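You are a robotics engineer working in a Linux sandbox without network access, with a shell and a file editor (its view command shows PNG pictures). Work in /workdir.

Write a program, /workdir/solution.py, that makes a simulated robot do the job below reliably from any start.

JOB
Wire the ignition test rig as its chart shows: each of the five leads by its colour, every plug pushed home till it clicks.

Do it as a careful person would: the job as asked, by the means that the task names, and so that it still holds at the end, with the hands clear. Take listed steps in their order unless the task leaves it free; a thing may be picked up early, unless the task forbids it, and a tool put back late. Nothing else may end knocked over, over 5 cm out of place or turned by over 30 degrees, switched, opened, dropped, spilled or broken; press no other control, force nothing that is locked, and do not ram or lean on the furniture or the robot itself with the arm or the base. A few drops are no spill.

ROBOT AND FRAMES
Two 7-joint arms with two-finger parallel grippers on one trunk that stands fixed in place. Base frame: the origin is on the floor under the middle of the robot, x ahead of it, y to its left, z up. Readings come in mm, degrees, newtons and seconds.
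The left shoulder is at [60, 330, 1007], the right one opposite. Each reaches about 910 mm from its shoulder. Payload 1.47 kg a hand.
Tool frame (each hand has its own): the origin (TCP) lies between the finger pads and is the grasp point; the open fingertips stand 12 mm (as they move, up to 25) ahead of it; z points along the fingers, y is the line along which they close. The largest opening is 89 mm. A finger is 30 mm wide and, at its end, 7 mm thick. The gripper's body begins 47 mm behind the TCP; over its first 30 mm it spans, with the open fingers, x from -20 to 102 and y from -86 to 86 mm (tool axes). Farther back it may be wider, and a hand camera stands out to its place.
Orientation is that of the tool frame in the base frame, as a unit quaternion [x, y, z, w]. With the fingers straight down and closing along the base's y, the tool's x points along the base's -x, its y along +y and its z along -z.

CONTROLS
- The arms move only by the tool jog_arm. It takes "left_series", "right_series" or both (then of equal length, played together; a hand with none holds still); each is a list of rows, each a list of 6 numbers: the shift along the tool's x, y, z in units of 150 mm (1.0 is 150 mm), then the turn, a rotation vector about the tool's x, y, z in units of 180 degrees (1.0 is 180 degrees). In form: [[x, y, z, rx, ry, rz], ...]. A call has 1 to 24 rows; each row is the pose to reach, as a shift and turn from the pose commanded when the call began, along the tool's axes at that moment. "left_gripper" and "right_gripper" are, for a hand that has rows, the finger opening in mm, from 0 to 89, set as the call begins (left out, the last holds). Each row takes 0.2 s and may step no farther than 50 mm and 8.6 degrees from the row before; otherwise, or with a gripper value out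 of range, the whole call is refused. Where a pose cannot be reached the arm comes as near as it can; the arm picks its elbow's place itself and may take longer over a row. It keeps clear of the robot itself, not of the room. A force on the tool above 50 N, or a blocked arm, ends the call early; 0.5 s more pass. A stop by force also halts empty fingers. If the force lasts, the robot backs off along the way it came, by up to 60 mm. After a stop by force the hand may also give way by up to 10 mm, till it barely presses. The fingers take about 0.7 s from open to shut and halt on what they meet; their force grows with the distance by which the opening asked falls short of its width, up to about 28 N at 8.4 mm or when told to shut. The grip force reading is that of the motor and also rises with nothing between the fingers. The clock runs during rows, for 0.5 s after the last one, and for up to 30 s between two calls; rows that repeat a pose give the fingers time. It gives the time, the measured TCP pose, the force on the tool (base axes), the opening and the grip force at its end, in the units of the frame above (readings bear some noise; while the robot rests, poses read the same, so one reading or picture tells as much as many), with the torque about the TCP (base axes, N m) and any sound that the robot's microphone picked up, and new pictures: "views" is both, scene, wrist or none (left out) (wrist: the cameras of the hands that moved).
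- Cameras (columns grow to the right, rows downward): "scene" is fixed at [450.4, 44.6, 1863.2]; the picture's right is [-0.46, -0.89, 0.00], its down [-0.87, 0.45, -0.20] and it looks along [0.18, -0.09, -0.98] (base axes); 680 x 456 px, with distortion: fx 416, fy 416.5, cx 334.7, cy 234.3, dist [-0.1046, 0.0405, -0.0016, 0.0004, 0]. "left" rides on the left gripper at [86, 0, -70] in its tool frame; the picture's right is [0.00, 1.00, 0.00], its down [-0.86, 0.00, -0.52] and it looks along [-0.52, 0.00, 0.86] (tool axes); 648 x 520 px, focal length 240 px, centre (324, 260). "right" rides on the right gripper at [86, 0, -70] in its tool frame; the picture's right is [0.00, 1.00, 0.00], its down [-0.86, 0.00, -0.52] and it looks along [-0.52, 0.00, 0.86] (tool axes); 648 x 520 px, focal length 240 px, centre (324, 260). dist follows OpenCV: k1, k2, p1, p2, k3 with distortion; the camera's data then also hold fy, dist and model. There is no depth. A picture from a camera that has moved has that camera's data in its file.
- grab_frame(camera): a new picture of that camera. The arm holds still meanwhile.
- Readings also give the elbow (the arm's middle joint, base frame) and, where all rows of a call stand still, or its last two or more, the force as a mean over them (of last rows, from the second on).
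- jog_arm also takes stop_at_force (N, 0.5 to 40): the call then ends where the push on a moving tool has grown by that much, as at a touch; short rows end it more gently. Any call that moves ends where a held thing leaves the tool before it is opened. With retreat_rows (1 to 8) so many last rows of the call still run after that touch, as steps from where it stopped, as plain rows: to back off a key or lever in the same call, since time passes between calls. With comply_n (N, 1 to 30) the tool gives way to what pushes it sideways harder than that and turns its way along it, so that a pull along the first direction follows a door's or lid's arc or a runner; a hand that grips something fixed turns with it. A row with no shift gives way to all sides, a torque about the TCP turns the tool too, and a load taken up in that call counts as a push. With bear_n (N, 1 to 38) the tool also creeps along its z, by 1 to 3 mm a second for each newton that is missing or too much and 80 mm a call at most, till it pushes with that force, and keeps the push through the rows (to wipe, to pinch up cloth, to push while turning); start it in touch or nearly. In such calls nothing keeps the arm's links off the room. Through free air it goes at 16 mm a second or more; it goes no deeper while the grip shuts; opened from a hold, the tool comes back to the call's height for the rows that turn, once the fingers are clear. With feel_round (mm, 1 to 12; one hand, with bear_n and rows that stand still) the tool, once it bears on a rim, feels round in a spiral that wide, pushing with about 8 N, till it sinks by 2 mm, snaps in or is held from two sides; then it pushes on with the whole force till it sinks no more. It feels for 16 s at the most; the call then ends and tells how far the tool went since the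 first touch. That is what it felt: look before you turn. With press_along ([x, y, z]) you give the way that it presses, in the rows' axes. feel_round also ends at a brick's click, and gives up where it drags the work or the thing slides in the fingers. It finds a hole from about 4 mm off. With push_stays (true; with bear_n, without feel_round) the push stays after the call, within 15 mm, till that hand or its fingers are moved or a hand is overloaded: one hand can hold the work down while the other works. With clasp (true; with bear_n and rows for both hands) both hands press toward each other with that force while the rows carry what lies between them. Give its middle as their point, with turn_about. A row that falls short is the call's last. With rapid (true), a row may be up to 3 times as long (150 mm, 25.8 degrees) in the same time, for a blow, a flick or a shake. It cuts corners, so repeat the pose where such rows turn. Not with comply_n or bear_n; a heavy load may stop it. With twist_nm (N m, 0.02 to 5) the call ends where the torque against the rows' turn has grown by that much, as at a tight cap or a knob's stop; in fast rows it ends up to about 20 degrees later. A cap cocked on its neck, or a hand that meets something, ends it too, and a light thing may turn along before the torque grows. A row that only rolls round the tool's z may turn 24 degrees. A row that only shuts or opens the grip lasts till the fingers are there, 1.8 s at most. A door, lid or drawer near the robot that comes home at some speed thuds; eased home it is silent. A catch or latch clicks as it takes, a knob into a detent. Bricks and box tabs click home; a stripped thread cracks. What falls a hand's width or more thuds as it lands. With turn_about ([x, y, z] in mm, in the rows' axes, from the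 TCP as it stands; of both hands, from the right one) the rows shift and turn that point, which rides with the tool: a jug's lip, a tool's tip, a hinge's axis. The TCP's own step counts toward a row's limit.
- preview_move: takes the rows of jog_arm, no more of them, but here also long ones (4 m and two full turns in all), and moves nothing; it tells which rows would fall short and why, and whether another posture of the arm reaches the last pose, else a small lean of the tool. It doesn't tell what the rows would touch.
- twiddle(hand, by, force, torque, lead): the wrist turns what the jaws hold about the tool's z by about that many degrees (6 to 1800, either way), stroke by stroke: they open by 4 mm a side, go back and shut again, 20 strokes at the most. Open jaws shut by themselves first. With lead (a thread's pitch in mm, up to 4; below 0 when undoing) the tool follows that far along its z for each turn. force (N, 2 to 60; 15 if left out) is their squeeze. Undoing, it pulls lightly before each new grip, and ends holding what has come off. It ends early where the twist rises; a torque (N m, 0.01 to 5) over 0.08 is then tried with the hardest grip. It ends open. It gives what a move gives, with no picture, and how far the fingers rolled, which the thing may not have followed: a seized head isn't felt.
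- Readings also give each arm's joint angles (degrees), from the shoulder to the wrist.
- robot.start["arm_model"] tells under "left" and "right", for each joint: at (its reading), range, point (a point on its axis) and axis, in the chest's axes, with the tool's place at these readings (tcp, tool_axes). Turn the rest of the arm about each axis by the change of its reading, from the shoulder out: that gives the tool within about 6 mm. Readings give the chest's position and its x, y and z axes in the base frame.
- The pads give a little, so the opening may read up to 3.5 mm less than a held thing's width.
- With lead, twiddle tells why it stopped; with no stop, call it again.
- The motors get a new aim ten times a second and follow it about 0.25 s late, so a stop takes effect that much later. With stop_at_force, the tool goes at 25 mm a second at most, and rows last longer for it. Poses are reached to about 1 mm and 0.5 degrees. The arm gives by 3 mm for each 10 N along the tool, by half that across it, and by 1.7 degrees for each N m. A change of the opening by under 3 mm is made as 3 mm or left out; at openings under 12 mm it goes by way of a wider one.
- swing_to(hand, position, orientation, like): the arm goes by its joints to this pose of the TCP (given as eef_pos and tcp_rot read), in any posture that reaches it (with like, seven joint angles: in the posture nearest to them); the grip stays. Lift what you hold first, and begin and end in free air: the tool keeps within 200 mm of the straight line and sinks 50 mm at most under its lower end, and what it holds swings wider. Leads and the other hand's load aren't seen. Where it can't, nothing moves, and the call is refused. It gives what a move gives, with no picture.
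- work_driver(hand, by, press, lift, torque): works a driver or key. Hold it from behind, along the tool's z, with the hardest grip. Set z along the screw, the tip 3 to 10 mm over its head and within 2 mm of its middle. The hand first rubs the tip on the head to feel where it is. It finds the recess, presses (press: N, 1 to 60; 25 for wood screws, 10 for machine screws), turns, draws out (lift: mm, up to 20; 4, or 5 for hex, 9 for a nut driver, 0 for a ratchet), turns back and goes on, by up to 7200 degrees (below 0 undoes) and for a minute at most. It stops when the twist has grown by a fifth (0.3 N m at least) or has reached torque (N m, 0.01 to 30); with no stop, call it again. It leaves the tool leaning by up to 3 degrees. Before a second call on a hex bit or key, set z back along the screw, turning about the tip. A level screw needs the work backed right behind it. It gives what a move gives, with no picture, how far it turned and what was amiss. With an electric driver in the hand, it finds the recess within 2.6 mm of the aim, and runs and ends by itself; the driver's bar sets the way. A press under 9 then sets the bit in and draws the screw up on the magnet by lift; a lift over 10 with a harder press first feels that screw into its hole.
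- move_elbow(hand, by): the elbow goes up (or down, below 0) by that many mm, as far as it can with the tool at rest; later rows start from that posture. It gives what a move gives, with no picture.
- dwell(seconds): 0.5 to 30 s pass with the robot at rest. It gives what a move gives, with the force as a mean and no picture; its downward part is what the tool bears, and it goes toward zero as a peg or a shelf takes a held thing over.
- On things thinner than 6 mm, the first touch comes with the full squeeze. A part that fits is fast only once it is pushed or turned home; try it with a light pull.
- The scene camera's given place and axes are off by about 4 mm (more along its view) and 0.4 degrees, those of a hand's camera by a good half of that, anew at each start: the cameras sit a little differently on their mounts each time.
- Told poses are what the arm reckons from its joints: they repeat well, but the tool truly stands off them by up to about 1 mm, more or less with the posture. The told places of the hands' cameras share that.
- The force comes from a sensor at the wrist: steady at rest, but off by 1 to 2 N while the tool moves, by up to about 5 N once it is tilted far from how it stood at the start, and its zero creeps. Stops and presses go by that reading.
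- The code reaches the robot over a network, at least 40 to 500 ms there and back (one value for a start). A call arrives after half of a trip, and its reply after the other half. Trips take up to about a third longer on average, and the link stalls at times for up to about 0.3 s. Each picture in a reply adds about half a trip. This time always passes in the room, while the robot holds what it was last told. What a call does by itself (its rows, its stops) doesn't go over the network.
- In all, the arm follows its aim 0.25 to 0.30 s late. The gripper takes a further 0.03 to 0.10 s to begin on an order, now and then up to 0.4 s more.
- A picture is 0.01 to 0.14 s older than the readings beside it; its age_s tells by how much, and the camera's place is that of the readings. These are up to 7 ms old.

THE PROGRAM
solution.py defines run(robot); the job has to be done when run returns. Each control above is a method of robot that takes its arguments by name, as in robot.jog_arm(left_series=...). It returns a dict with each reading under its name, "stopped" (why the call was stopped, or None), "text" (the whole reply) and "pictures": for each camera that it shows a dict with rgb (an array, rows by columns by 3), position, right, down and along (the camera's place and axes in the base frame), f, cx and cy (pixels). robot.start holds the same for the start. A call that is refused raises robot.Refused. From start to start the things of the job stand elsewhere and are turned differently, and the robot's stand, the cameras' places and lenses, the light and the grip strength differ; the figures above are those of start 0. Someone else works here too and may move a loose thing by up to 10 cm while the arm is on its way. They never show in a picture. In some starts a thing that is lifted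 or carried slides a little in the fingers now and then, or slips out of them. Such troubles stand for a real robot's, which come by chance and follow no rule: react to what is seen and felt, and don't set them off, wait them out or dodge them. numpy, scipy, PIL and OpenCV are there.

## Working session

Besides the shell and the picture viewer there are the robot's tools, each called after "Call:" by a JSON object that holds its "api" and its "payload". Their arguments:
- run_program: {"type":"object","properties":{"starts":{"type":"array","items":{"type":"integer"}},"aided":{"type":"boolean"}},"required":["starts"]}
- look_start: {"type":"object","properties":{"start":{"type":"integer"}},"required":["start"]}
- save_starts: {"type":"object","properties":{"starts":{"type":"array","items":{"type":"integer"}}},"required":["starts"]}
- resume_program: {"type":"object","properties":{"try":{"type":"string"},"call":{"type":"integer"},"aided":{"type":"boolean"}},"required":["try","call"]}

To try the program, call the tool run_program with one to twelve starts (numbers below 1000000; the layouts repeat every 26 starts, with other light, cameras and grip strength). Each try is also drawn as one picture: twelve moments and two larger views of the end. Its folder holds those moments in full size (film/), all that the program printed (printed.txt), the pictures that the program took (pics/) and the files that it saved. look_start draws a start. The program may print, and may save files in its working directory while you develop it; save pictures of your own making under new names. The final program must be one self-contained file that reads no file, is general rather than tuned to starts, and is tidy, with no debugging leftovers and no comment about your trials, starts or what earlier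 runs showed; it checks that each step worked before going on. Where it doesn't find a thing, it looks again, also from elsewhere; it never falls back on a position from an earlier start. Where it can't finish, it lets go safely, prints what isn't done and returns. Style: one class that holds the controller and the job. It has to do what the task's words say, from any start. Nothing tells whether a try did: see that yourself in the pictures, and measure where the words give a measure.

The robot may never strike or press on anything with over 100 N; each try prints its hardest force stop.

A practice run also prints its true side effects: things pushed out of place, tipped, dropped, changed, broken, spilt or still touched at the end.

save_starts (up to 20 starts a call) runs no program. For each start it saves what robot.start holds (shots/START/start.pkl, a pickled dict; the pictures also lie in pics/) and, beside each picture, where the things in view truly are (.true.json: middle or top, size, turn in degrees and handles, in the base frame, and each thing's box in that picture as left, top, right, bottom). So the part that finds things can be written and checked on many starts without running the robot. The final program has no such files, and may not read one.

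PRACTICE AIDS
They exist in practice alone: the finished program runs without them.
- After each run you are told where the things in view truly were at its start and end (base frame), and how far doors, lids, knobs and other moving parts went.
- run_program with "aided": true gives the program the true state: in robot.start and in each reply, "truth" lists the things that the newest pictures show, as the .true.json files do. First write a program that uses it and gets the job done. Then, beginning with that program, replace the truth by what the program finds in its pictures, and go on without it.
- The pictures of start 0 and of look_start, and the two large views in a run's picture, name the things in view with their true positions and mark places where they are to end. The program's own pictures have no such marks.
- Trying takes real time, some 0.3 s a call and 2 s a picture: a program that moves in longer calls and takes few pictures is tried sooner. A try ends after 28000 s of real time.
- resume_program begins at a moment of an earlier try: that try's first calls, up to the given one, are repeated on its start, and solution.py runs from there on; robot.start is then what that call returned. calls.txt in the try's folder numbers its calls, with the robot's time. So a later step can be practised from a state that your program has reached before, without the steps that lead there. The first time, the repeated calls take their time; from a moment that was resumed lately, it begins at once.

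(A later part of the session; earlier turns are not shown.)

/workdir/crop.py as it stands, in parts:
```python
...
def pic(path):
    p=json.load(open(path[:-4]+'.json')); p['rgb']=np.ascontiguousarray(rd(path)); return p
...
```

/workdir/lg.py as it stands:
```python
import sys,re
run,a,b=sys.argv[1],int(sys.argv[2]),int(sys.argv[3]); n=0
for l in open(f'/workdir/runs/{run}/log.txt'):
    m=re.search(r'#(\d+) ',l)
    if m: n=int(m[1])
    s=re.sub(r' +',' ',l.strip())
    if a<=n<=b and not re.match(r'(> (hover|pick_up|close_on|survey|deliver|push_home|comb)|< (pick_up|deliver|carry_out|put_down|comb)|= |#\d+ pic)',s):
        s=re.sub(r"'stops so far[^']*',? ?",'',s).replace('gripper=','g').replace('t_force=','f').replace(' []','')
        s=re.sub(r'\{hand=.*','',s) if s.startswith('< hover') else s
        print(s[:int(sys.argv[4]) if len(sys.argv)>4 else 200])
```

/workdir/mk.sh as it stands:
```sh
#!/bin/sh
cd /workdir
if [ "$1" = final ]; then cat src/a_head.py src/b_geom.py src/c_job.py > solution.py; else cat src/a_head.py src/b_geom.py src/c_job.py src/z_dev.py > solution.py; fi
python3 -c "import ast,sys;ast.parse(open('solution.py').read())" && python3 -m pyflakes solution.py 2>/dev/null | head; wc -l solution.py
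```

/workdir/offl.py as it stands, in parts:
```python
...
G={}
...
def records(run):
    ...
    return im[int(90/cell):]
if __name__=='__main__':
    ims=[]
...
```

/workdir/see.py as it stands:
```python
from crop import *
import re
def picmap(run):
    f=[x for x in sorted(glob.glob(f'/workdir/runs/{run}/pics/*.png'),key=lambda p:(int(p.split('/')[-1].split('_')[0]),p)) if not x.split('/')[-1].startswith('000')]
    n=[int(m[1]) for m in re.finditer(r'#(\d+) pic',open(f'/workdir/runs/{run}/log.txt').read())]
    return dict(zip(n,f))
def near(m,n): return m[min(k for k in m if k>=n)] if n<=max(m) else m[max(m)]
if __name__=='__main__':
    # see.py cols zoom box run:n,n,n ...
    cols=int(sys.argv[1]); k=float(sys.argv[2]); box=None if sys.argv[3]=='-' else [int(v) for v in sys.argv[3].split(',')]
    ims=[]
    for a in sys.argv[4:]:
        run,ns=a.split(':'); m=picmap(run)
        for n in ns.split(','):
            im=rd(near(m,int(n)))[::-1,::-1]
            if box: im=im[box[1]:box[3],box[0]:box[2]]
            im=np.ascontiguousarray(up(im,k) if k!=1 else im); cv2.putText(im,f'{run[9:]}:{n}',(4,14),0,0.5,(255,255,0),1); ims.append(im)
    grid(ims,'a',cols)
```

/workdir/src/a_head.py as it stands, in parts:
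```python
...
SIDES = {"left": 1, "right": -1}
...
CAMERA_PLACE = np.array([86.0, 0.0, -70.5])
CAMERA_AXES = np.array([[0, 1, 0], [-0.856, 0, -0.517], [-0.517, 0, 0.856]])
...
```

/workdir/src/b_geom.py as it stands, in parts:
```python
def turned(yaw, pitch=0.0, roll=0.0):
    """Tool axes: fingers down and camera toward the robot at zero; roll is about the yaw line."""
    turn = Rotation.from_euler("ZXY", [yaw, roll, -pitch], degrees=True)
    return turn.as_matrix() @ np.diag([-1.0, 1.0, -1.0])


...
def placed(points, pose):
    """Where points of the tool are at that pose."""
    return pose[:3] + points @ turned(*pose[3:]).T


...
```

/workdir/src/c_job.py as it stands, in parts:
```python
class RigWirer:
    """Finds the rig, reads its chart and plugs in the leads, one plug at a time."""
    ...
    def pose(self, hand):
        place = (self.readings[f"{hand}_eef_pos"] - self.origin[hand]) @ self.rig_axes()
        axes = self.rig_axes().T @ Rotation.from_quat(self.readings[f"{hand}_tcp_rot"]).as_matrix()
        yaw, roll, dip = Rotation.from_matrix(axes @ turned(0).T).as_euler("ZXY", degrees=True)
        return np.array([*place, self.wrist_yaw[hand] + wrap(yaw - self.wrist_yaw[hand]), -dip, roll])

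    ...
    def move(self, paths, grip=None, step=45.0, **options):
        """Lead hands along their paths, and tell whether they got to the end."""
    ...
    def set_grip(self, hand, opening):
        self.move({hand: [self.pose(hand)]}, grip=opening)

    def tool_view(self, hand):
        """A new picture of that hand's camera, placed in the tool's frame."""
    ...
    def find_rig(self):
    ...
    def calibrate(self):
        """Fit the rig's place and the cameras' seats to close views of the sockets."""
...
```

View /workdir/v/a.png

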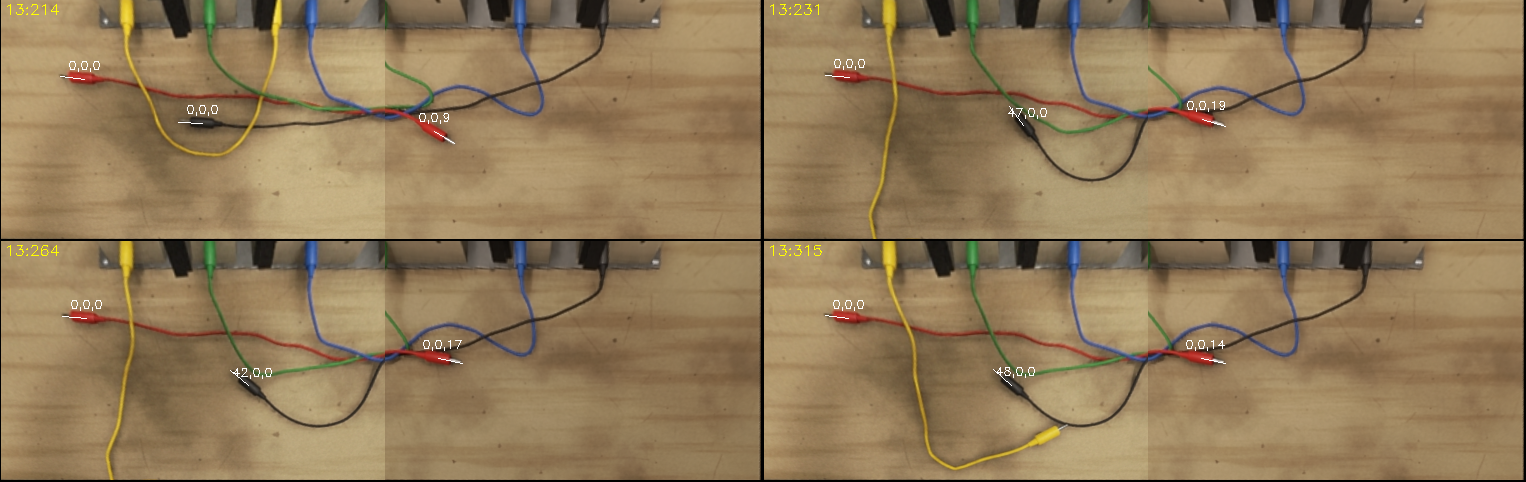

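```bash
cd /workdir && cat > /tmp/c1.py <<'E'
w.tool_view('left')
w.move({'right': [np.array([-200,-20,90,60,55,0.])]})
w.tool_view('right')
w.set_grip('left',89)
w.tool_view('left'); w.tool_view('right')
E
python3 mkres.py 017_start13 226 /tmp/c1.py
```

```text
[0, 1, 2, 3, 5, 7, 8] {'l': 47.1, 'r': -10.1}
```

Call:
{"api": "resume_program", "payload": {"try": "017_start13", "call": 226}}

```text
start 13: the program ran to its end; ended at 519 s after 6 calls; force stops 0; side effects: yellow lead is still touched; picture: runs/018_start13/film.png
truly, at the start (base frame, mm): black lead middle [570.0, 70.0, 746.0]; black plug middle [613.0, 333.0, 746.0], turned -27.0 degrees; black plug middle [566.0, -201.0, 746.0], turned 174.0 degrees; blue lead middle [606.0, -125.0, 744.0]; blue plug middle [553.0, 116.0, 747.0], turned 4.0 degrees; blue plug middle [681.0, -360.0, 746.0], turned 15.0 degrees; red lead middle [601.0, 193.0, 744.0]; red plug middle [642.0, 412.0, 746.0], turned -4.0 degrees; red plug middle [569.0, -28.0, 747.0], turned -152.0 degrees; green lead middle [613.0, -106.0, 742.0]; green plug middle [635.0, 117.0, 746.0], turned 2.0 degrees; green plug middle [588.0, -330.0, 746.0], turned -176.0 degrees; yellow lead middle [676.0, 157.0, 743.0]; yellow plug middle [687.0, 351.0, 746.0], turned -4.0 degrees; yellow plug middle [663.0, -37.0, 746.0], turned 176.0 degrees
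truly, at the end (base frame, mm): black lead middle [602.0, -44.0, 753.0]; black plug middle [599.0, 165.0, 747.0], turned -51.0 degrees; black plug middle [712.0, -250.0, 777.0], turned -96.0 degrees; blue lead middle [635.0, -46.0, 755.0]; blue plug middle [712.0, 115.0, 777.0], turned -91.0 degrees; red lead middle [630.0, 165.0, 746.0]; red plug middle [658.0, 388.0, 747.0], turned -6.0 degrees; red plug middle [603.0, -57.0, 747.0], turned 84.0 degrees; green lead middle [641.0, 79.0, 776.0]; green plug middle [712.0, 228.0, 777.0], turned -77.0 degrees; green plug middle [712.0, -3.0, 777.0], turned -90.0 degrees; yellow lead middle [628.0, 210.0, 817.0]; yellow plug middle [712.0, 319.0, 777.0], turned -85.0 degrees; yellow plug middle [711.0, 155.0, 780.0], turned 25.0 degrees
seated 7
```

```bash
cd /workdir && ./mk.sh && python3 lg.py 018_start13 0 10 200 && python3 see.py 2 1.2 - 018_start13:1,3,5,6
```

```text
1206 solution.py
#2 t510 r [-200.3 -19.6 90.3 60.1 54.8 0.2] F[-0.1, 0.0, -0.3] o23.9
#4 t518 l [-122.5 155.7 105.9 48.6 0.9 0.3] F[12.7, 1.4, -10.8] o79.0 g89.0
```

View /workdir/v/a.png

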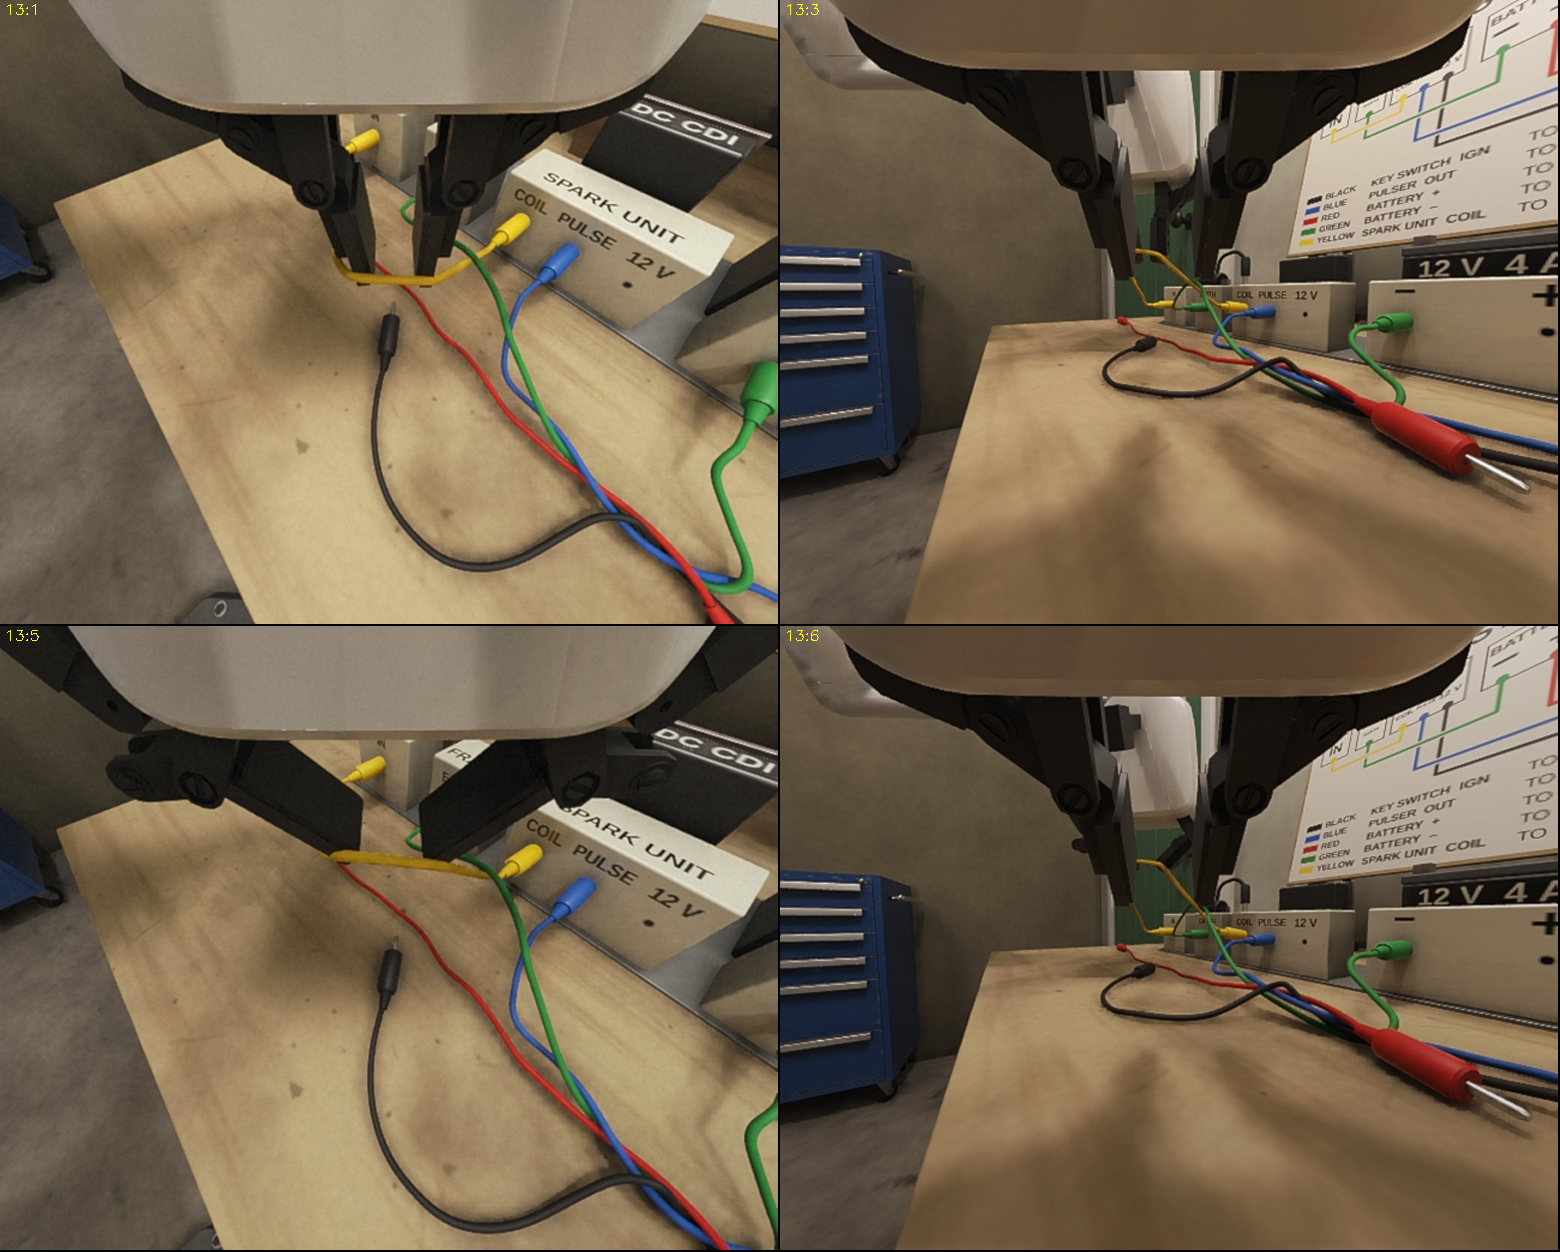

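```bash
cd /workdir && grep "< calibrate" runs/017_*/log.txt | tr -s ' ' | sed 's/0.00, //g; s/array//g; s/.*017_//; s/.log.txt:< calibrate True//' | cut -c1-230; python3 lg.py 017_start12 45 76 250
```

```text
start10 ([-0.45, 2.78, -1.36, 0.11, 0.26, -0.01, -0.45, -0.47, 2.84, 0.36, 0.14, -0.10]) {'left': ([673.9, 63.7, 739.8]), 'right': ([674.9, 62.9, 740.1])} -0.11048922166922567
start11 ([0.36, 2.72, 2.05, -0.13, -0.36, -0.06, -0.88, 1.41, 4.95, -0.10, -0.28, 0.27]) {'left': ([674.4, -86. , 740.3]), 'right': ([674.3, -87.7, 741. ])} -0.008542304938386813
start12 ([-1.14, 0.49, -0.84, -0.25, -0.23, -0.26, 1.33, 1.22, -0.87, -0.08, 0.14, 0.14]) {'left': ([674. , -36.5, 740.7]), 'right': ([675.9, -37.5, 744.7])} -0.07317947758643462
start13 ([0.79, 1.45, -3.70, --0.05, -0.13, -1.19, -0.40, 3.36, 0.02, 0.29, -0.01]) {'left': ([724.6, 13. , 739.3]), 'right': ([724.3, 13. , 739.9])} 0.03680990796159266
start14 ([-0.68, 2.32, -2.75, 0.22, 0.06, -0.06, -2.17, 0.94, -0.88, 0.04, 0.29, -0.17]) {'left': ([624.4, 112.4, 740.4]), 'right': ([624.8, 112.5, 739.7])} -0.18433173111558993
start15 ([1.30, 1.77, 1.22, 0.13, -0.05, -0.07, -1.23, 1.84, 2.40, 0.01, -0.18, 0.05]) {'left': ([674.6, 113.1, 741.2]), 'right': ([674.2, 113.4, 741.1])} 0.036759852199767545
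#45 t85 l [-275.1 456. 258.7 10.2 -0. -0.3] F[0.0, -0.1, -0.2] o23.6 | r [-81.1 9.9 104.1 -61.1 -0.3 0.1] F[0.1, 0.1, 0.2] o23.6 g24.0 g24.0
< hover [yellow(-79,4,-62 q0.88 c[0, 0, 0]) 
#47 t87 r [-81.1 9.3 45.1 -62.2 0.3 0. ] F[0.2, 0.1, 0.0] o23.6 g24.0
#48 t90 r [-81.8 9.6 22. -61.7 -0.4 0.2] F[0.0, 0.2, -0.1] o23.6 f2.5
#49 t92 r [-81.7 9.7 22.1 -61.7 -0.4 0.2] F[0.1, 0.2, 0.0] o23.6
#50 t94 r [-81.7 9.6 22.1 -61.7 -0.4 0.2] F[0.1, 0.2, 0.0] o12.7 g0.0
< close_on [-6. 0. 15.6]
#51 t106 r [-45.3 139. 51.6 -0.4 0.1 9.6] F[0.1, 0.3, -0.2] o12.7 f6
~ held_tilt [1.0 True]
~ held_middle [0.0 None] [-7.5 0. 15.6]
#53 t108 r [-44. 139. 52.5 0.2 -0.1 10.2] F[0.1, 0.3, -0.4] o12.7 f6
#54 t109 r [-42.6 139.5 52.2 0.1 -0.1 10.2] F[0.1, 0.3, -0.4] o12.7 f6
#55 t112 r [-35.2 139. 51.4 0.2 -0.2 9.4] F[-0.1, 0.0, -0.6] o12.7 f6
#56 t113 r [-45.2 139.7 52. 0.2 0.1 9.8] F[0.1, 0.2, -0.3] o12.7
~ held_tilt [1.0 True]
~ held_middle [1.0 [-35.2 139. 51.4 0.2 -0.2 9.4]] [-6.3 0. 14.9]
#58 t115 r [-43.1 139.3 51.7 0.1 -0.5 10.1] F[0.2, 0.2, -0.4] o12.7 f6
#59 t116 r [-41.1 139.5 50.8 -0. -1.2 9.9] F[0.1, 0.4, -0.3] o12.7 f6
#60 t119 r [-34.7 138.9 51.2 -0.1 -1.2 9.9] F[-0.2, -0.5, -0.4] o12.7 f6
#61 t122 r [-26.2 138.1 52.4 -0.2 -3.2 9.1] F[-1.6, 0.5, -0.4] o12.7 bear_n=10 l_round=5 s_along=[-0.9999172300836264, 1.2245454352342006e-16, -0.01286596214389206] ['the right tool went since the first touch: [8.4, -0.8, 0.7]', 'stopped in row 3 (ri
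#62 t124 r [-25.9 138.2 52.4 0. -3.8 8.8] F[-14.9, -4.9, 3.1] o12.7 f21.27663120603859 ['right hand out of reach, approached as far as the arm can: row 6 (row 6: the arm is stretched; short by 4.0 mm and 0.0 degrees)']
#63 t126 r [-23.2 137.9 51. 0. -3.6 9.4] F[-3.9, 3.2, -0.6] o12.7 f12.0 ['right hand out of reach, approached as far as the arm can: row 5 (row 5: the arm is stretched; short by 4.0 mm and 2.0 degrees)']
#64 t128 r [-40.1 134.8 51.6 -0.3 -3.3 9.2] F[0.2, 0.1, -0.3] o12.7
~ held_tilt [3.2 True]
~ held_middle [0.0 [-35.2 139. 51.4 0.2 -0.2 9.4]] [-6.3 0. 14.3]
#66 t130 r [-43.1 139.1 50.2 0.2 0. 9.9] F[0.3, 0.2, -0.4] o12.7 f6
#67 t131 r [-41.7 139.4 50.8 0.2 0. 9.9] F[0.3, 0.3, -0.5] o12.7 f6
#68 t133 r [-35.1 139.4 50.5 -0.4 -0.2 9.8] F[-0.9, -1.0, -0.9] o12.7 f6
#69 t136 r [-27.4 138.7 50.3 0.2 -1.4 8.9] F[-0.9, 1.1, -1.4] o12.7 bear_n=10 l_round=5 s_along=[-1.0, 1.2246467991473532e-16, -0.0] ['the right tool went since the first touch: [7.5, -1.2, 0.1]', 'stopped in row 3 (right hand): it sank and bears aga
#70 t138 r [-22.8 138.4 50. 0.2 -1.5 8.8] F[6.8, 2.8, -2.7] o12.7 f21.005006265673998 ['heard: snap']
< push_home True
#71 t140 r [-22.8 138.4 49.9 0.2 -1.6 8.8] F[0.3, 0.3, -0.2] o21.7 g22.0
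#72 t142 r [-28.9 128.4 114.3 0.2 -1.4 8.9] F[0.3, 0.3, -0.1] o21.7
#73 t144 r [-28.8 128.4 114.5 0.2 -1.4 8.9] F[0.2, 0.3, -0.3] o88.7 g89.0
#74 t147 l [-149.8 189.9 239.1 4.9 -0.2 -0.1] F[0.2, -0.2, 0.1] o23.6 | r [-149.1 -189.9 240.3 -5. 0. -0.1] F[0.1, 0.2, 0.0] o23.6 g24.0 g24.0
< survey [red(-167,361,92 q0.86 c[0, 0, 0]) red(-155,-85,-88 q0.83 c[0, 0, 0]) green(-26,29,89 q0.83 c[0, 0, 0]) green(-31,-419,-89 q0.77 c[0, 1, 0]) blue(-177,191,88 q0.85 c[184, 0, 0]) blue(-203,-302,-95 q0.84 c[0, 0, 0]) black(-239,323,94 q0.82 c[
> carry_out [{plug=red(-155,-85,-88 q0.83 c[0, 0, 0]) hand=right socket=9 path=[] cost=16.2}]
```

```bash
cd /workdir && python3 lg.py 017_start13 79 110 200
```

```text
#79 t152 l [-170.2 95.8 103.6 96.1 0.1 -0.1] F[-0.2, 0.0, 0.4] o23.6 | r [-324.5 -432.8 259.5 -9.8 -0.2 0.2] F[-0.8, -0.5, 0.1] o23.6 g24.0 g24.0
< hover [blue(-172,101,96 q0.79 c[0, 3, 0]) 
#81 t154 l [-171.5 94.7 45.1 96.1 0.1 -0.1] F[-0.3, -0.3, 0.2] o23.6 g24.0
#82 t157 l [-171.1 95.7 25.9 96.1 0.1 -0.1] F[-0.4, -0.1, 0.6] o23.6 f2.5
#83 t158 l [-171.1 95.7 25.9 96.1 0.1 -0.1] F[-0.3, -0.1, 0.5] o23.6
#84 t160 l [-171.1 95.7 26. 96.1 -0.4 -0.2] F[-0.3, -0.1, 0.5] o12.9 g0.0
< close_on [-6. 0. 19.1]
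#85 t170 l [-45.7 101.3 55.5 -0.3 -0.1 0.2] F[-0.3, -0.1, 0.2] o12.9 f6
~ held_tilt [-1.0 True]
~ held_middle [-0.0 None] [-5.5 0. 19.1]
#87 t172 l [-42.8 102. 56.8 -0.3 -0.1 0.2] F[-0.4, -0.3, 0.0] o12.9 f6
#88 t173 l [-40.4 101.7 55.4 0.3 -0. -0.2] F[-0.6, -0.4, -0.1] o12.9 f6
#89 t176 l [-29.1 101.6 56.3 0.3 0.1 -0.2] F[2.1, -1.0, -0.2] o12.9 f6
#90 t179 l [-22.7 101.5 56.1 0.2 -0.3 0.1] F[-2.3, 0.7, 1.6] o12.9 f20.66547649401425
#91 t182 l [-22.3 101.7 54.7 0.2 1.7 0.2] F[-1.1, 0.4, 1.6] o12.9 f20.11209418436127
#92 t184 l [-43.9 101.7 54.3 0.2 1.9 0.2] F[0.1, -0.2, 0.1] o12.9
~ held_tilt [0.4 True]
~ held_middle [0.4 None] [-5.1 0. 19. ]
#94 t186 l [-42.4 102. 56.5 0.2 -0.2 -0.2] F[-0.1, -0.2, -0.1] o12.9 f6
#95 t188 l [-39.5 101.9 55.8 -0.2 -0.5 0.3] F[-0.1, -0.1, 0.1] o12.9 f6
#96 t190 l [-29.2 101.9 56.4 -0.2 -0.5 0.3] F[-1.6, 0.2, 0.7] o12.9 f6
#97 t193 l [-20.8 101.9 55.1 -0. -1.1 -0.1] F[-3.2, 0.7, 0.2] o12.9 f21.242160416875304
#98 t196 l [-20.4 101.7 55.6 0.1 -1.3 0.3] F[-3.3, 1.2, 1.3] o12.9 f19.718232183715614
#99 t198 l [-41.9 101.6 55.4 -0. -1.1 0.3] F[-0.2, -0.1, 0.1] o12.9
~ held_tilt [0.8 False]
~ held_middle [0.8 None] [-4.1 0. 18.9]
#101 t200 l [-41.1 101.6 55.2 -0. -1.1 -0.2] F[-0.2, -0.2, 0.2] o12.9 f6
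#102 t202 l [-39.1 102.2 56.2 -0. -0.7 0. ] F[-0.1, -0.3, 0.0] o12.9 f6
#103 t204 l [-26.3 101.8 55.3 -0. -0.6 -0.1] F[2.4, -1.0, -1.5] o12.9 f6
#104 t207 l [-20.3 101.6 55.6 -0.2 -1.3 0.3] F[-2.2, 0.4, -0.6] o12.9 f19.998333796039272
#105 t210 l [-20.7 101.6 54.7 -0. 0.9 0.6] F[-0.8, -0.3, 0.0] o12.9 f20.684832619441956
#106 t213 l [-42. 101.3 53.9 -0. 1.1 0.5] F[0.2, -0.3, 0.1] o12.9
< push_home False
#107 t217 l [-120.9 102. 95.3 -0.2 -0.1 0.2] F[-0.4, -0.1, 0.0] o12.9 f6
> put_down [left [-6. 0. 19.1] {middle=[-223. 100. 6.5] yaw=96.1 cost=2.4}]
#108 t225 l [-222.7 94.2 33.8 96.1 -0.2 -0.2] F[-0.3, -0.3, 0.5] o12.9 f6
#109 t228 l [-221.6 92.9 26.3 96.1 0.3 0.4] F[-0.2, -0.1, 0.5] o12.9 f3
#110 t229 l [-221.9 93.9 26.1 96.1 0.3 0.4] F[-0.2, -0.4, 0.3] o21.7 g22.0
```

```bash
cd /workdir && cat > t8.py <<'E'
import re,glob,sys,numpy as np
# depth of plug middle after each press
for run in sorted(sum([glob.glob(f'/workdir/runs/{a}') for a in sys.argv[1:]],[])):
    out=[];held=None
    for l in open(run+'/log.txt'):
        s=l.strip()
        if s.startswith('> push_home'): sock=re.search(r'\] (\d) ',s)[1]
        if s.startswith('~ held_middle'): held=np.array(s[s.rindex('[')+1:-1].split(),float)
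        m=re.match(r'#(\d+) t\d+ ([lr]) \[(.*?)\] F\[(.*?)\].*force=(1[2-9]|2[0-4])',s)
        if m and held is not None:
            p=np.array(m[3].split(),float); out.append(f"{m[2]}{sock}:{p[0]-held[0]+held[2]*np.sin(np.radians(p[4])):.1f}{'' if 'snap' in s else '!'}")
    print(run[-7:],' '.join(out))
E
python3 t8.py '017_*' '015_*'; python3 summ.py 017_start13 | sed -n 5,9p
```

```text
_start2 r8:-14.9 l4:-13.2 r7:-14.5 l1:-12.4 r5:-13.8 r7:-14.2 l3:-13.6 l0:-11.8 l2:-21.1! l2:-15.0 r9:-16.1 l6:-14.0
_start7 r8:-14.1 l4:-13.8 l0:-19.5! l0:-16.2! l0:-15.0 r7:-12.4 l3:-13.1 l1:-13.4 r5:-12.0 l0:-14.3 l2:-12.9 l6:-13.8 r6:-13.9 r9:-12.0
_start8 l0:-14.6 r2:-14.1 r5:-13.5 l1:-14.2 l3:-14.4 r7:-11.6 r9:-13.1 l6:-16.4 r8:-13.6 l4:-18.0
_start9 l1:-15.2 r5:-15.5 l3:-13.9 r7:-14.3 r8:-14.6 l4:-14.1 l0:-14.0 r2:-14.1 r9:-13.5 l6:-14.0
start10 l1:-21.6! l1:-16.6 r5:-14.3 l3:-13.9 r7:-14.1 r9:-13.9 l6:-13.0 r8:-14.6 l4:-13.9 l0:-22.8! l0:-18.5 l2:-13.9
start11 l3:-13.1 r7:-11.1 r8:-12.2 l4:-13.1 l0:-12.2 l1:-12.5 r5:-12.0 r2:-14.0 r9:-11.4 r9:-12.7 l6:-17.6! l6:-13.1
start12 l0:-14.0 r2:-20.6! r2:-17.8! r2:-16.9 r9:-15.2 l3:-12.1 l6:-11.3 r7:-15.3 r5:-16.1 r1:-18.5! r1:-14.4 r8:-15.9 l4:-12.0
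start13 l0:-13.2 l2:-15.0 l3:-17.3! l3:-16.2! l3:-16.1! l3:-15.7! l3:-16.6! l3:-16.3! l1:-14.4 r5:-13.1 l5:-217.4! l3:-13.7 r7:-15.2 r8:-13.3 l0:-19.1! l0:-13.4 l2:-13.8 r8:-12.9 r8:-14.4 l4:-21.4! l4:-15.5 r9:-15.8 l6:-14.4
start14 l0:-14.9 r2:-15.7 r9:-14.1 l6:-14.0 r7:-17.9! r7:-13.5 l3:-14.6 l1:-14.5 r5:-14.6 l4:-15.0 l8:-13.9
start15 l3:-13.3 r7:-12.1 r9:-11.2 l6:-13.4 r8:-13.0 l4:-11.5 r5:-14.1 l1:-11.5 l0:-15.1 l2:-14.5
  #76 blue(-172,102,96 q0.76 c[0, 0, 0]) l>3 H:q0.79 z19.1 t-1.0 t0.4 t0.8X MISS DOWN
  #113 green(-89,105,90 q0.82 c[0, 0, 0]) l>1 H:q0.88 z19.1 t-0.3 OK
  #131 green(-118,-178,-88 q0.83 c[0, 0, 0]) r>5 H:q0.87 z19.1 t-0.5 OK
  #150 blue(-224,100,90 q0.80 c[9, 12, 51]) l>3 H:q0.85 c[16, 41] z22.8 t0.2X OK
  #169 blue(-60,-310,-89 q0.80 c[0, 0, 0]) r>7 H:q0.87 z19.1 t-1.8 t-2.1 feel OK
```

```bash
cd /workdir && python3 ih3.py 017_start13:86,93,100 2>&1 | tail -3; cat crop.py | head -30
```

```text
import sys,cv2,pickle,numpy as np
def load(s): return pickle.load(open(f'/workdir/shots/{s}/start.pkl','rb'))
def save(n,im): cv2.imwrite(f'/workdir/v/{n}.png',im[...,::-1] if im.ndim==3 else im)
def up(im,k): return cv2.resize(im,None,fx=k,fy=k,interpolation=cv2.INTER_CUBIC)
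def rd(p): return cv2.imread(p)[...,::-1]
def sheet(paths,n,cols=2,flip=True,k=1,box=None):
    ims=[]
    for p in paths:
        im=rd(p)
        if flip and 'scene' not in p: im=im[::-1,::-1]
        if box: im=im[box[1]:box[3],box[0]:box[2]]
        im=np.ascontiguousarray(up(im,k) if k!=1 else im)
        cv2.putText(im,p.split('/')[-1][:-4],(4,14),0,0.5,(255,255,0),1)
        ims.append(im)
    h=max(i.shape[0] for i in ims); w=max(i.shape[1] for i in ims)
    ims=[np.pad(i,((0,h-i.shape[0]),(0,w-i.shape[1]),(0,0))) for i in ims]
    while len(ims)%cols: ims.append(np.zeros_like(ims[0]))
    save(n,np.vstack([np.hstack(ims[i:i+cols]) for i in range(0,len(ims),cols)]))
def camR(p): return np.array([p['right'],p['down'],p['along']],float)
def proj(p,P):
    c=(np.asarray(P,float)-p['position'])@camR(p).T
    x=c[...,0]/c[...,2]; y=c[...,1]/c[...,2]
    if 'dist' in p:
        k1,k2,p1,p2,k3=p['dist']; r2=x*x+y*y; g=1+k1*r2+k2*r2**2+k3*r2**3
        x,y=x*g+2*p1*x*y+p2*(r2+2*x*x),y*g+p1*(r2+2*y*y)+2*p2*x*y
    return np.stack([p['f']*x+p['cx'],p.get('fy',p['f'])*y+p['cy']],-1)
def warp(p,o,du,dv,w,h,interp=cv2.INTER_CUBIC):
    u,v=np.meshgrid(np.arange(w),np.arange(h))
    P=np.array(o,float)+u[...,None]*np.array(du,float)+v[...,None]*np.array(dv,float)
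    m=proj(p,P).astype(np.float32)
```

View /workdir/v/a.png

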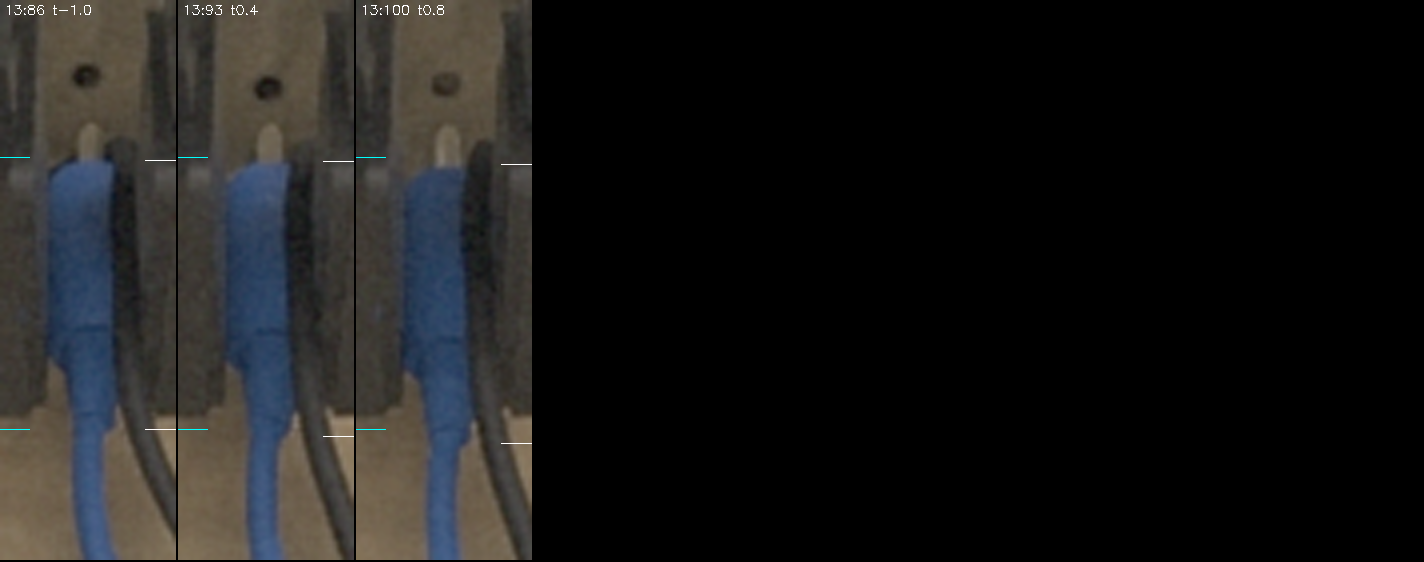

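```bash
cd /workdir && cat > t9.py <<'E'
"""offline calibration from a run's pictures"""
from offl import *
from see import picmap
np.set_printoptions(precision=2,suppress=True,linewidth=200)
def replay(run):
    R=[r for r in records(run) if r.ctx.startswith(('> find_rig','> calibrate'))]
    w=RigWirer.__new__(RigWirer); w.rig_yaw=0.; w.origin={h:np.zeros(3) for h in SIDES}; w.mount={h:np.zeros(6) for h in SIDES}
    it=iter(R); first=[r for r in R if r.ctx.startswith('> find')]
    def look(pose):
        out=[]
        for r in (next(it),next(it)):
            p=crop.pic(r.file)
            v=SimpleNamespace(hand=r.hand,rgb=np.ascontiguousarray(p['rgb']),f=p['f'],centre=np.array([p['cx'],p['cy']])-0.5,position=placed(CAMERA_PLACE,r.pose),axes=CAMERA_AXES@turned(*r.pose[3:]).T)
            out.append(v)
        w.views+=out
        return out
    w.views=[]; w.look_from=look
    return w
if __name__=='__main__':
    for run in sys.argv[1:]:
        w=replay(run); w.find_rig(); print(run,'coarse',w.origin['left'],round(w.rig_yaw,2)); w.views=[]
        G['DBG']=True
        ls=optimize.least_squares; last={}
        def spy(f,x,**k):
            r=ls(f,x,**k); last.update(pairs=k['args'][0],res=r.fun,x=r.x); print([len(p[1]) for p in last['pairs']],r.x[:4],r.x[4:7],r.x[13:16],round(r.cost,1)); return r
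        optimize.least_squares=spy; w.calibrate(); optimize.least_squares=ls
        k=0
        for v,s,px in last['pairs']:
            print(v.hand[0],s.tolist(),(last['res'][k:k+2*len(s)].reshape(-1,2)*0.3).round(1).T.tolist()); k+=2*len(s)
        print(w.origin,w.rig_yaw)
E
python3 t9.py 017_start12; sed -n 1,26p runs/017_start12/log.txt | grep " t[0-9]" | tr -s ' ' | cut -c1-200
```

```text
017_start12 coarse [675.71 -37.32 744.79] -0.5
[8, 9, 5, 5, 5, 5, 1, 2, 4, 5] [-0.79  0.38 -1.74  0.39] [-0.92  0.43 -1.67] [ 0.91 -0.43  1.63] 23.2
[8, 9, 5, 5, 5, 5, 2, 2, 4, 5] [-0.79  0.4  -1.7   0.39] [-0.93  0.46 -1.63] [ 0.92 -0.46  1.59] 23.3
[8, 9, 5, 5, 5, 5, 2, 2, 4, 5] [-0.79  0.4  -1.7   0.39] [-0.93  0.46 -1.63] [ 0.92 -0.46  1.59] 23.3
[8, 9, 5, 5, 5, 5, 2, 2, 4, 5] [-0.79  0.4  -1.7   0.39] [-0.93  0.46 -1.63] [ 0.92 -0.46  1.59] 23.3
l [0, 1, 2, 3, 4, 5, 6, 7] [[0.0, -0.0, -0.0, -0.0, -0.0, -0.0, -0.1, -0.1], [0.0, 0.0, 0.0, 0.0, 0.1, 0.1, 0.1, 0.1]]
r [1, 2, 3, 4, 5, 6, 7, 8, 9] [[-0.1, -0.1, -0.2, -0.2, -0.1, -0.0, 0.1, 0.3, 0.4], [-0.2, -0.1, -0.2, -0.2, -0.2, -0.2, -0.2, -0.2, -0.2]]
l [0, 1, 2, 3, 4] [[0.1, 0.1, 0.0, -0.0, -0.0], [0.1, 0.1, 0.1, 0.0, -0.0]]
r [5, 6, 7, 8, 9] [[0.2, 0.0, 0.2, 0.6, 0.8], [-0.0, -0.0, 0.0, 0.0, 0.1]]
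l [0, 1, 3, 4, 5] [[-0.1, -0.1, -0.1, -0.2, -0.1], [0.1, -0.0, 0.1, 0.1, 0.1]]
r [5, 6, 7, 8, 9] [[-0.5, -0.3, -0.2, -0.3, -0.3], [0.1, 0.2, 0.2, 0.2, 0.3]]
l [1, 2] [[-0.0, 0.1], [-0.1, -0.0]]
r [7, 8] [[0.1, -0.2], [-0.2, -0.0]]
l [1, 2, 5, 6] [[0.1, 0.1, 0.1, 0.3], [-0.3, -0.3, -0.3, -0.4]]
r [3, 4, 5, 7, 8] [[0.2, 0.1, 0.0, -0.0, -0.0], [0.2, 0.1, 0.1, 0.1, 0.0]]
{'left': array([674.01, -36.44, 741.46]), 'right': array([675.84, -37.38, 744.68])} -0.11114845167996484
 #1 t4 l [ 440. 260.7 1030.3 0.1 0.1 -0.2] F[-0.2, -0.2, -0.2] o88.7 hand=left 
 #2 t8 r [ 440.3 -260.5 1030.2 0.1 -0.1 0.2] F[0.2, 0.3, 0.1] o88.7 hand=right 
 #3 t10 l [479.9 169.7 930. -0.2 24.8 0.2] F[-0.1, 0.0, 0.3] o88.7 | r [ 479.8 -170. 929.6 -0.1 25. -0.3] F[-0.3, 0.7, 0.1] o88.7 gripper=89.0 gripper=89.0 
 #6 t13 l [-150.2 170.3 189.6 0.3 20.4 -0.2] F[-0.2, 0.2, 0.1] o88.7 | r [-149.5 -169.6 190. 0.1 20.3 -0.1] F[-0.2, 0.6, 0.1] o88.7 gripper=89.0 gripper=89.0 
 #9 t15 l [-75. 215.6 99.7 7.8 22. 0.1] F[-0.2, 0.2, 0.2] o88.7 | r [ -75.4 -215.5 99.5 -8. 21.7 -0. ] F[-0.2, 0.5, 0.1] o88.7 gripper=89.0 gripper=89.0 
 #12 t19 l [-119.3 149.8 115.5 40.4 -0. 0. ] F[0.0, -0.1, 0.1] o88.7 | r [-120. -149.5 115.2 -39.8 -0.1 0.1] F[0.1, 0.1, 0.1] o88.7 gripper=89.0 gripper=89.0 
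 #15 t22 l [-99.5 229.8 105.3 84.7 0.2 0.1] F[0.0, -0.4, 0.3] o88.7 | r [ -99.9 -229.9 105.1 -85.1 -0. 0. ] F[0.1, 0.2, 0.1] o88.7 gripper=89.0 gripper=89.0 
 #18 t25 l [-130. 190. 130.3 5.2 0.2 -0.2] F[0.2, -0.2, 0.1] o88.7 | r [-130.4 -191. 130. -5.1 0.2 0.2] F[0.2, 0.2, 0.0] o88.7 gripper=89.0 gripper=89.0 
```

```bash
cd /workdir && python3 - <<'E'
import re,glob,numpy as np
for run in sorted(glob.glob('runs/01[567]_*')):
    t=open(run+'/log.txt').read(); cal=t.split('< calibrate')[1].split('\n>')[0]
    org={h[0]:[float(v) for v in re.search(h+r"': array\(\[(.*?)\]",cal)[1].split(',')] for h in('left','right')}
    z={'l':[],'r':[]}
    for m in re.finditer(r'#\d+ t\d+ ([lr]) \[(.*?)\] F.*force=2.5',t):
        p=np.array(m[2].split(),float)
        if abs(p[5])<1 and p[2]<28.3: z[m[1]].append(round(p[2]+org[m[1]][2]-740,1))
    print(run[-7:],{k:(org[k][2],v) for k,v in z.items()})
E
```

```text
_start2 {'l': (740.5, [np.float64(25.4), np.float64(25.5), np.float64(25.3), np.float64(25.5), np.float64(25.5)]), 'r': (739.5, [np.float64(25.3), np.float64(25.4), np.float64(25.2)])}
_start7 {'l': (740.3, [np.float64(25.1), np.float64(25.2), np.float64(25.4), np.float64(25.2), np.float64(25.1)]), 'r': (740.3, [np.float64(25.0), np.float64(24.6), np.float64(24.8), np.float64(24.5), np.float64(24.4)])}
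_start8 {'l': (740.6, [np.float64(26.0), np.float64(26.3), np.float64(24.9), np.float64(24.8)]), 'r': (741.0, [np.float64(28.5), np.float64(25.3), np.float64(24.9), np.float64(25.0), np.float64(25.2)])}
_start9 {'l': (739.4, [np.float64(24.9), np.float64(24.6)]), 'r': (739.2, [np.float64(25.0), np.float64(25.0), np.float64(25.0)])}
_start8 {'l': (741.4, [np.float64(26.1), np.float64(25.9), np.float64(26.0), np.float64(26.1)]), 'r': (741.2, [np.float64(25.0), np.float64(24.9), np.float64(25.1), np.float64(25.0)])}
start10 {'l': (739.8, [np.float64(24.9), np.float64(24.8), np.float64(24.8), np.float64(24.8), np.float64(24.7), np.float64(25.2)]), 'r': (740.1, [np.float64(25.0), np.float64(25.2), np.float64(25.2)])}
start11 {'l': (740.3, [np.float64(25.3), np.float64(25.4), np.float64(25.3)]), 'r': (741.0, [np.float64(24.7), np.float64(24.8), np.float64(24.9), np.float64(24.8), np.float64(24.8)])}
start12 {'l': (740.7, [np.float64(27.9), np.float64(25.0), np.float64(25.1), np.float64(25.0)]), 'r': (744.7, [np.float64(26.7), np.float64(27.0), np.float64(27.1), np.float64(27.2), np.float64(27.0), np.float64(26.8)])}
start13 {'l': (739.3, [np.float64(25.2), np.float64(25.3), np.float64(25.1), np.float64(24.9), np.float64(25.1), np.float64(25.1)]), 'r': (739.9, [np.float64(25.2), np.float64(26.0), np.float64(25.1), np.float64(25.0)])}
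start14 {'l': (740.4, [np.float64(25.7), np.float64(25.9), np.float64(25.5), np.float64(25.8), np.float64(25.6)]), 'r': (739.7, [np.float64(25.0), np.float64(25.2)])}
start15 {'l': (741.2, [np.float64(25.3), np.float64(25.7), np.float64(25.6), np.float64(25.4), np.float64(25.1), np.float64(25.2), np.float64(25.0)]), 'r': (741.1, [np.float64(25.4), np.float64(25.5), np.float64(25.4), np.float64(25.5)])}
```

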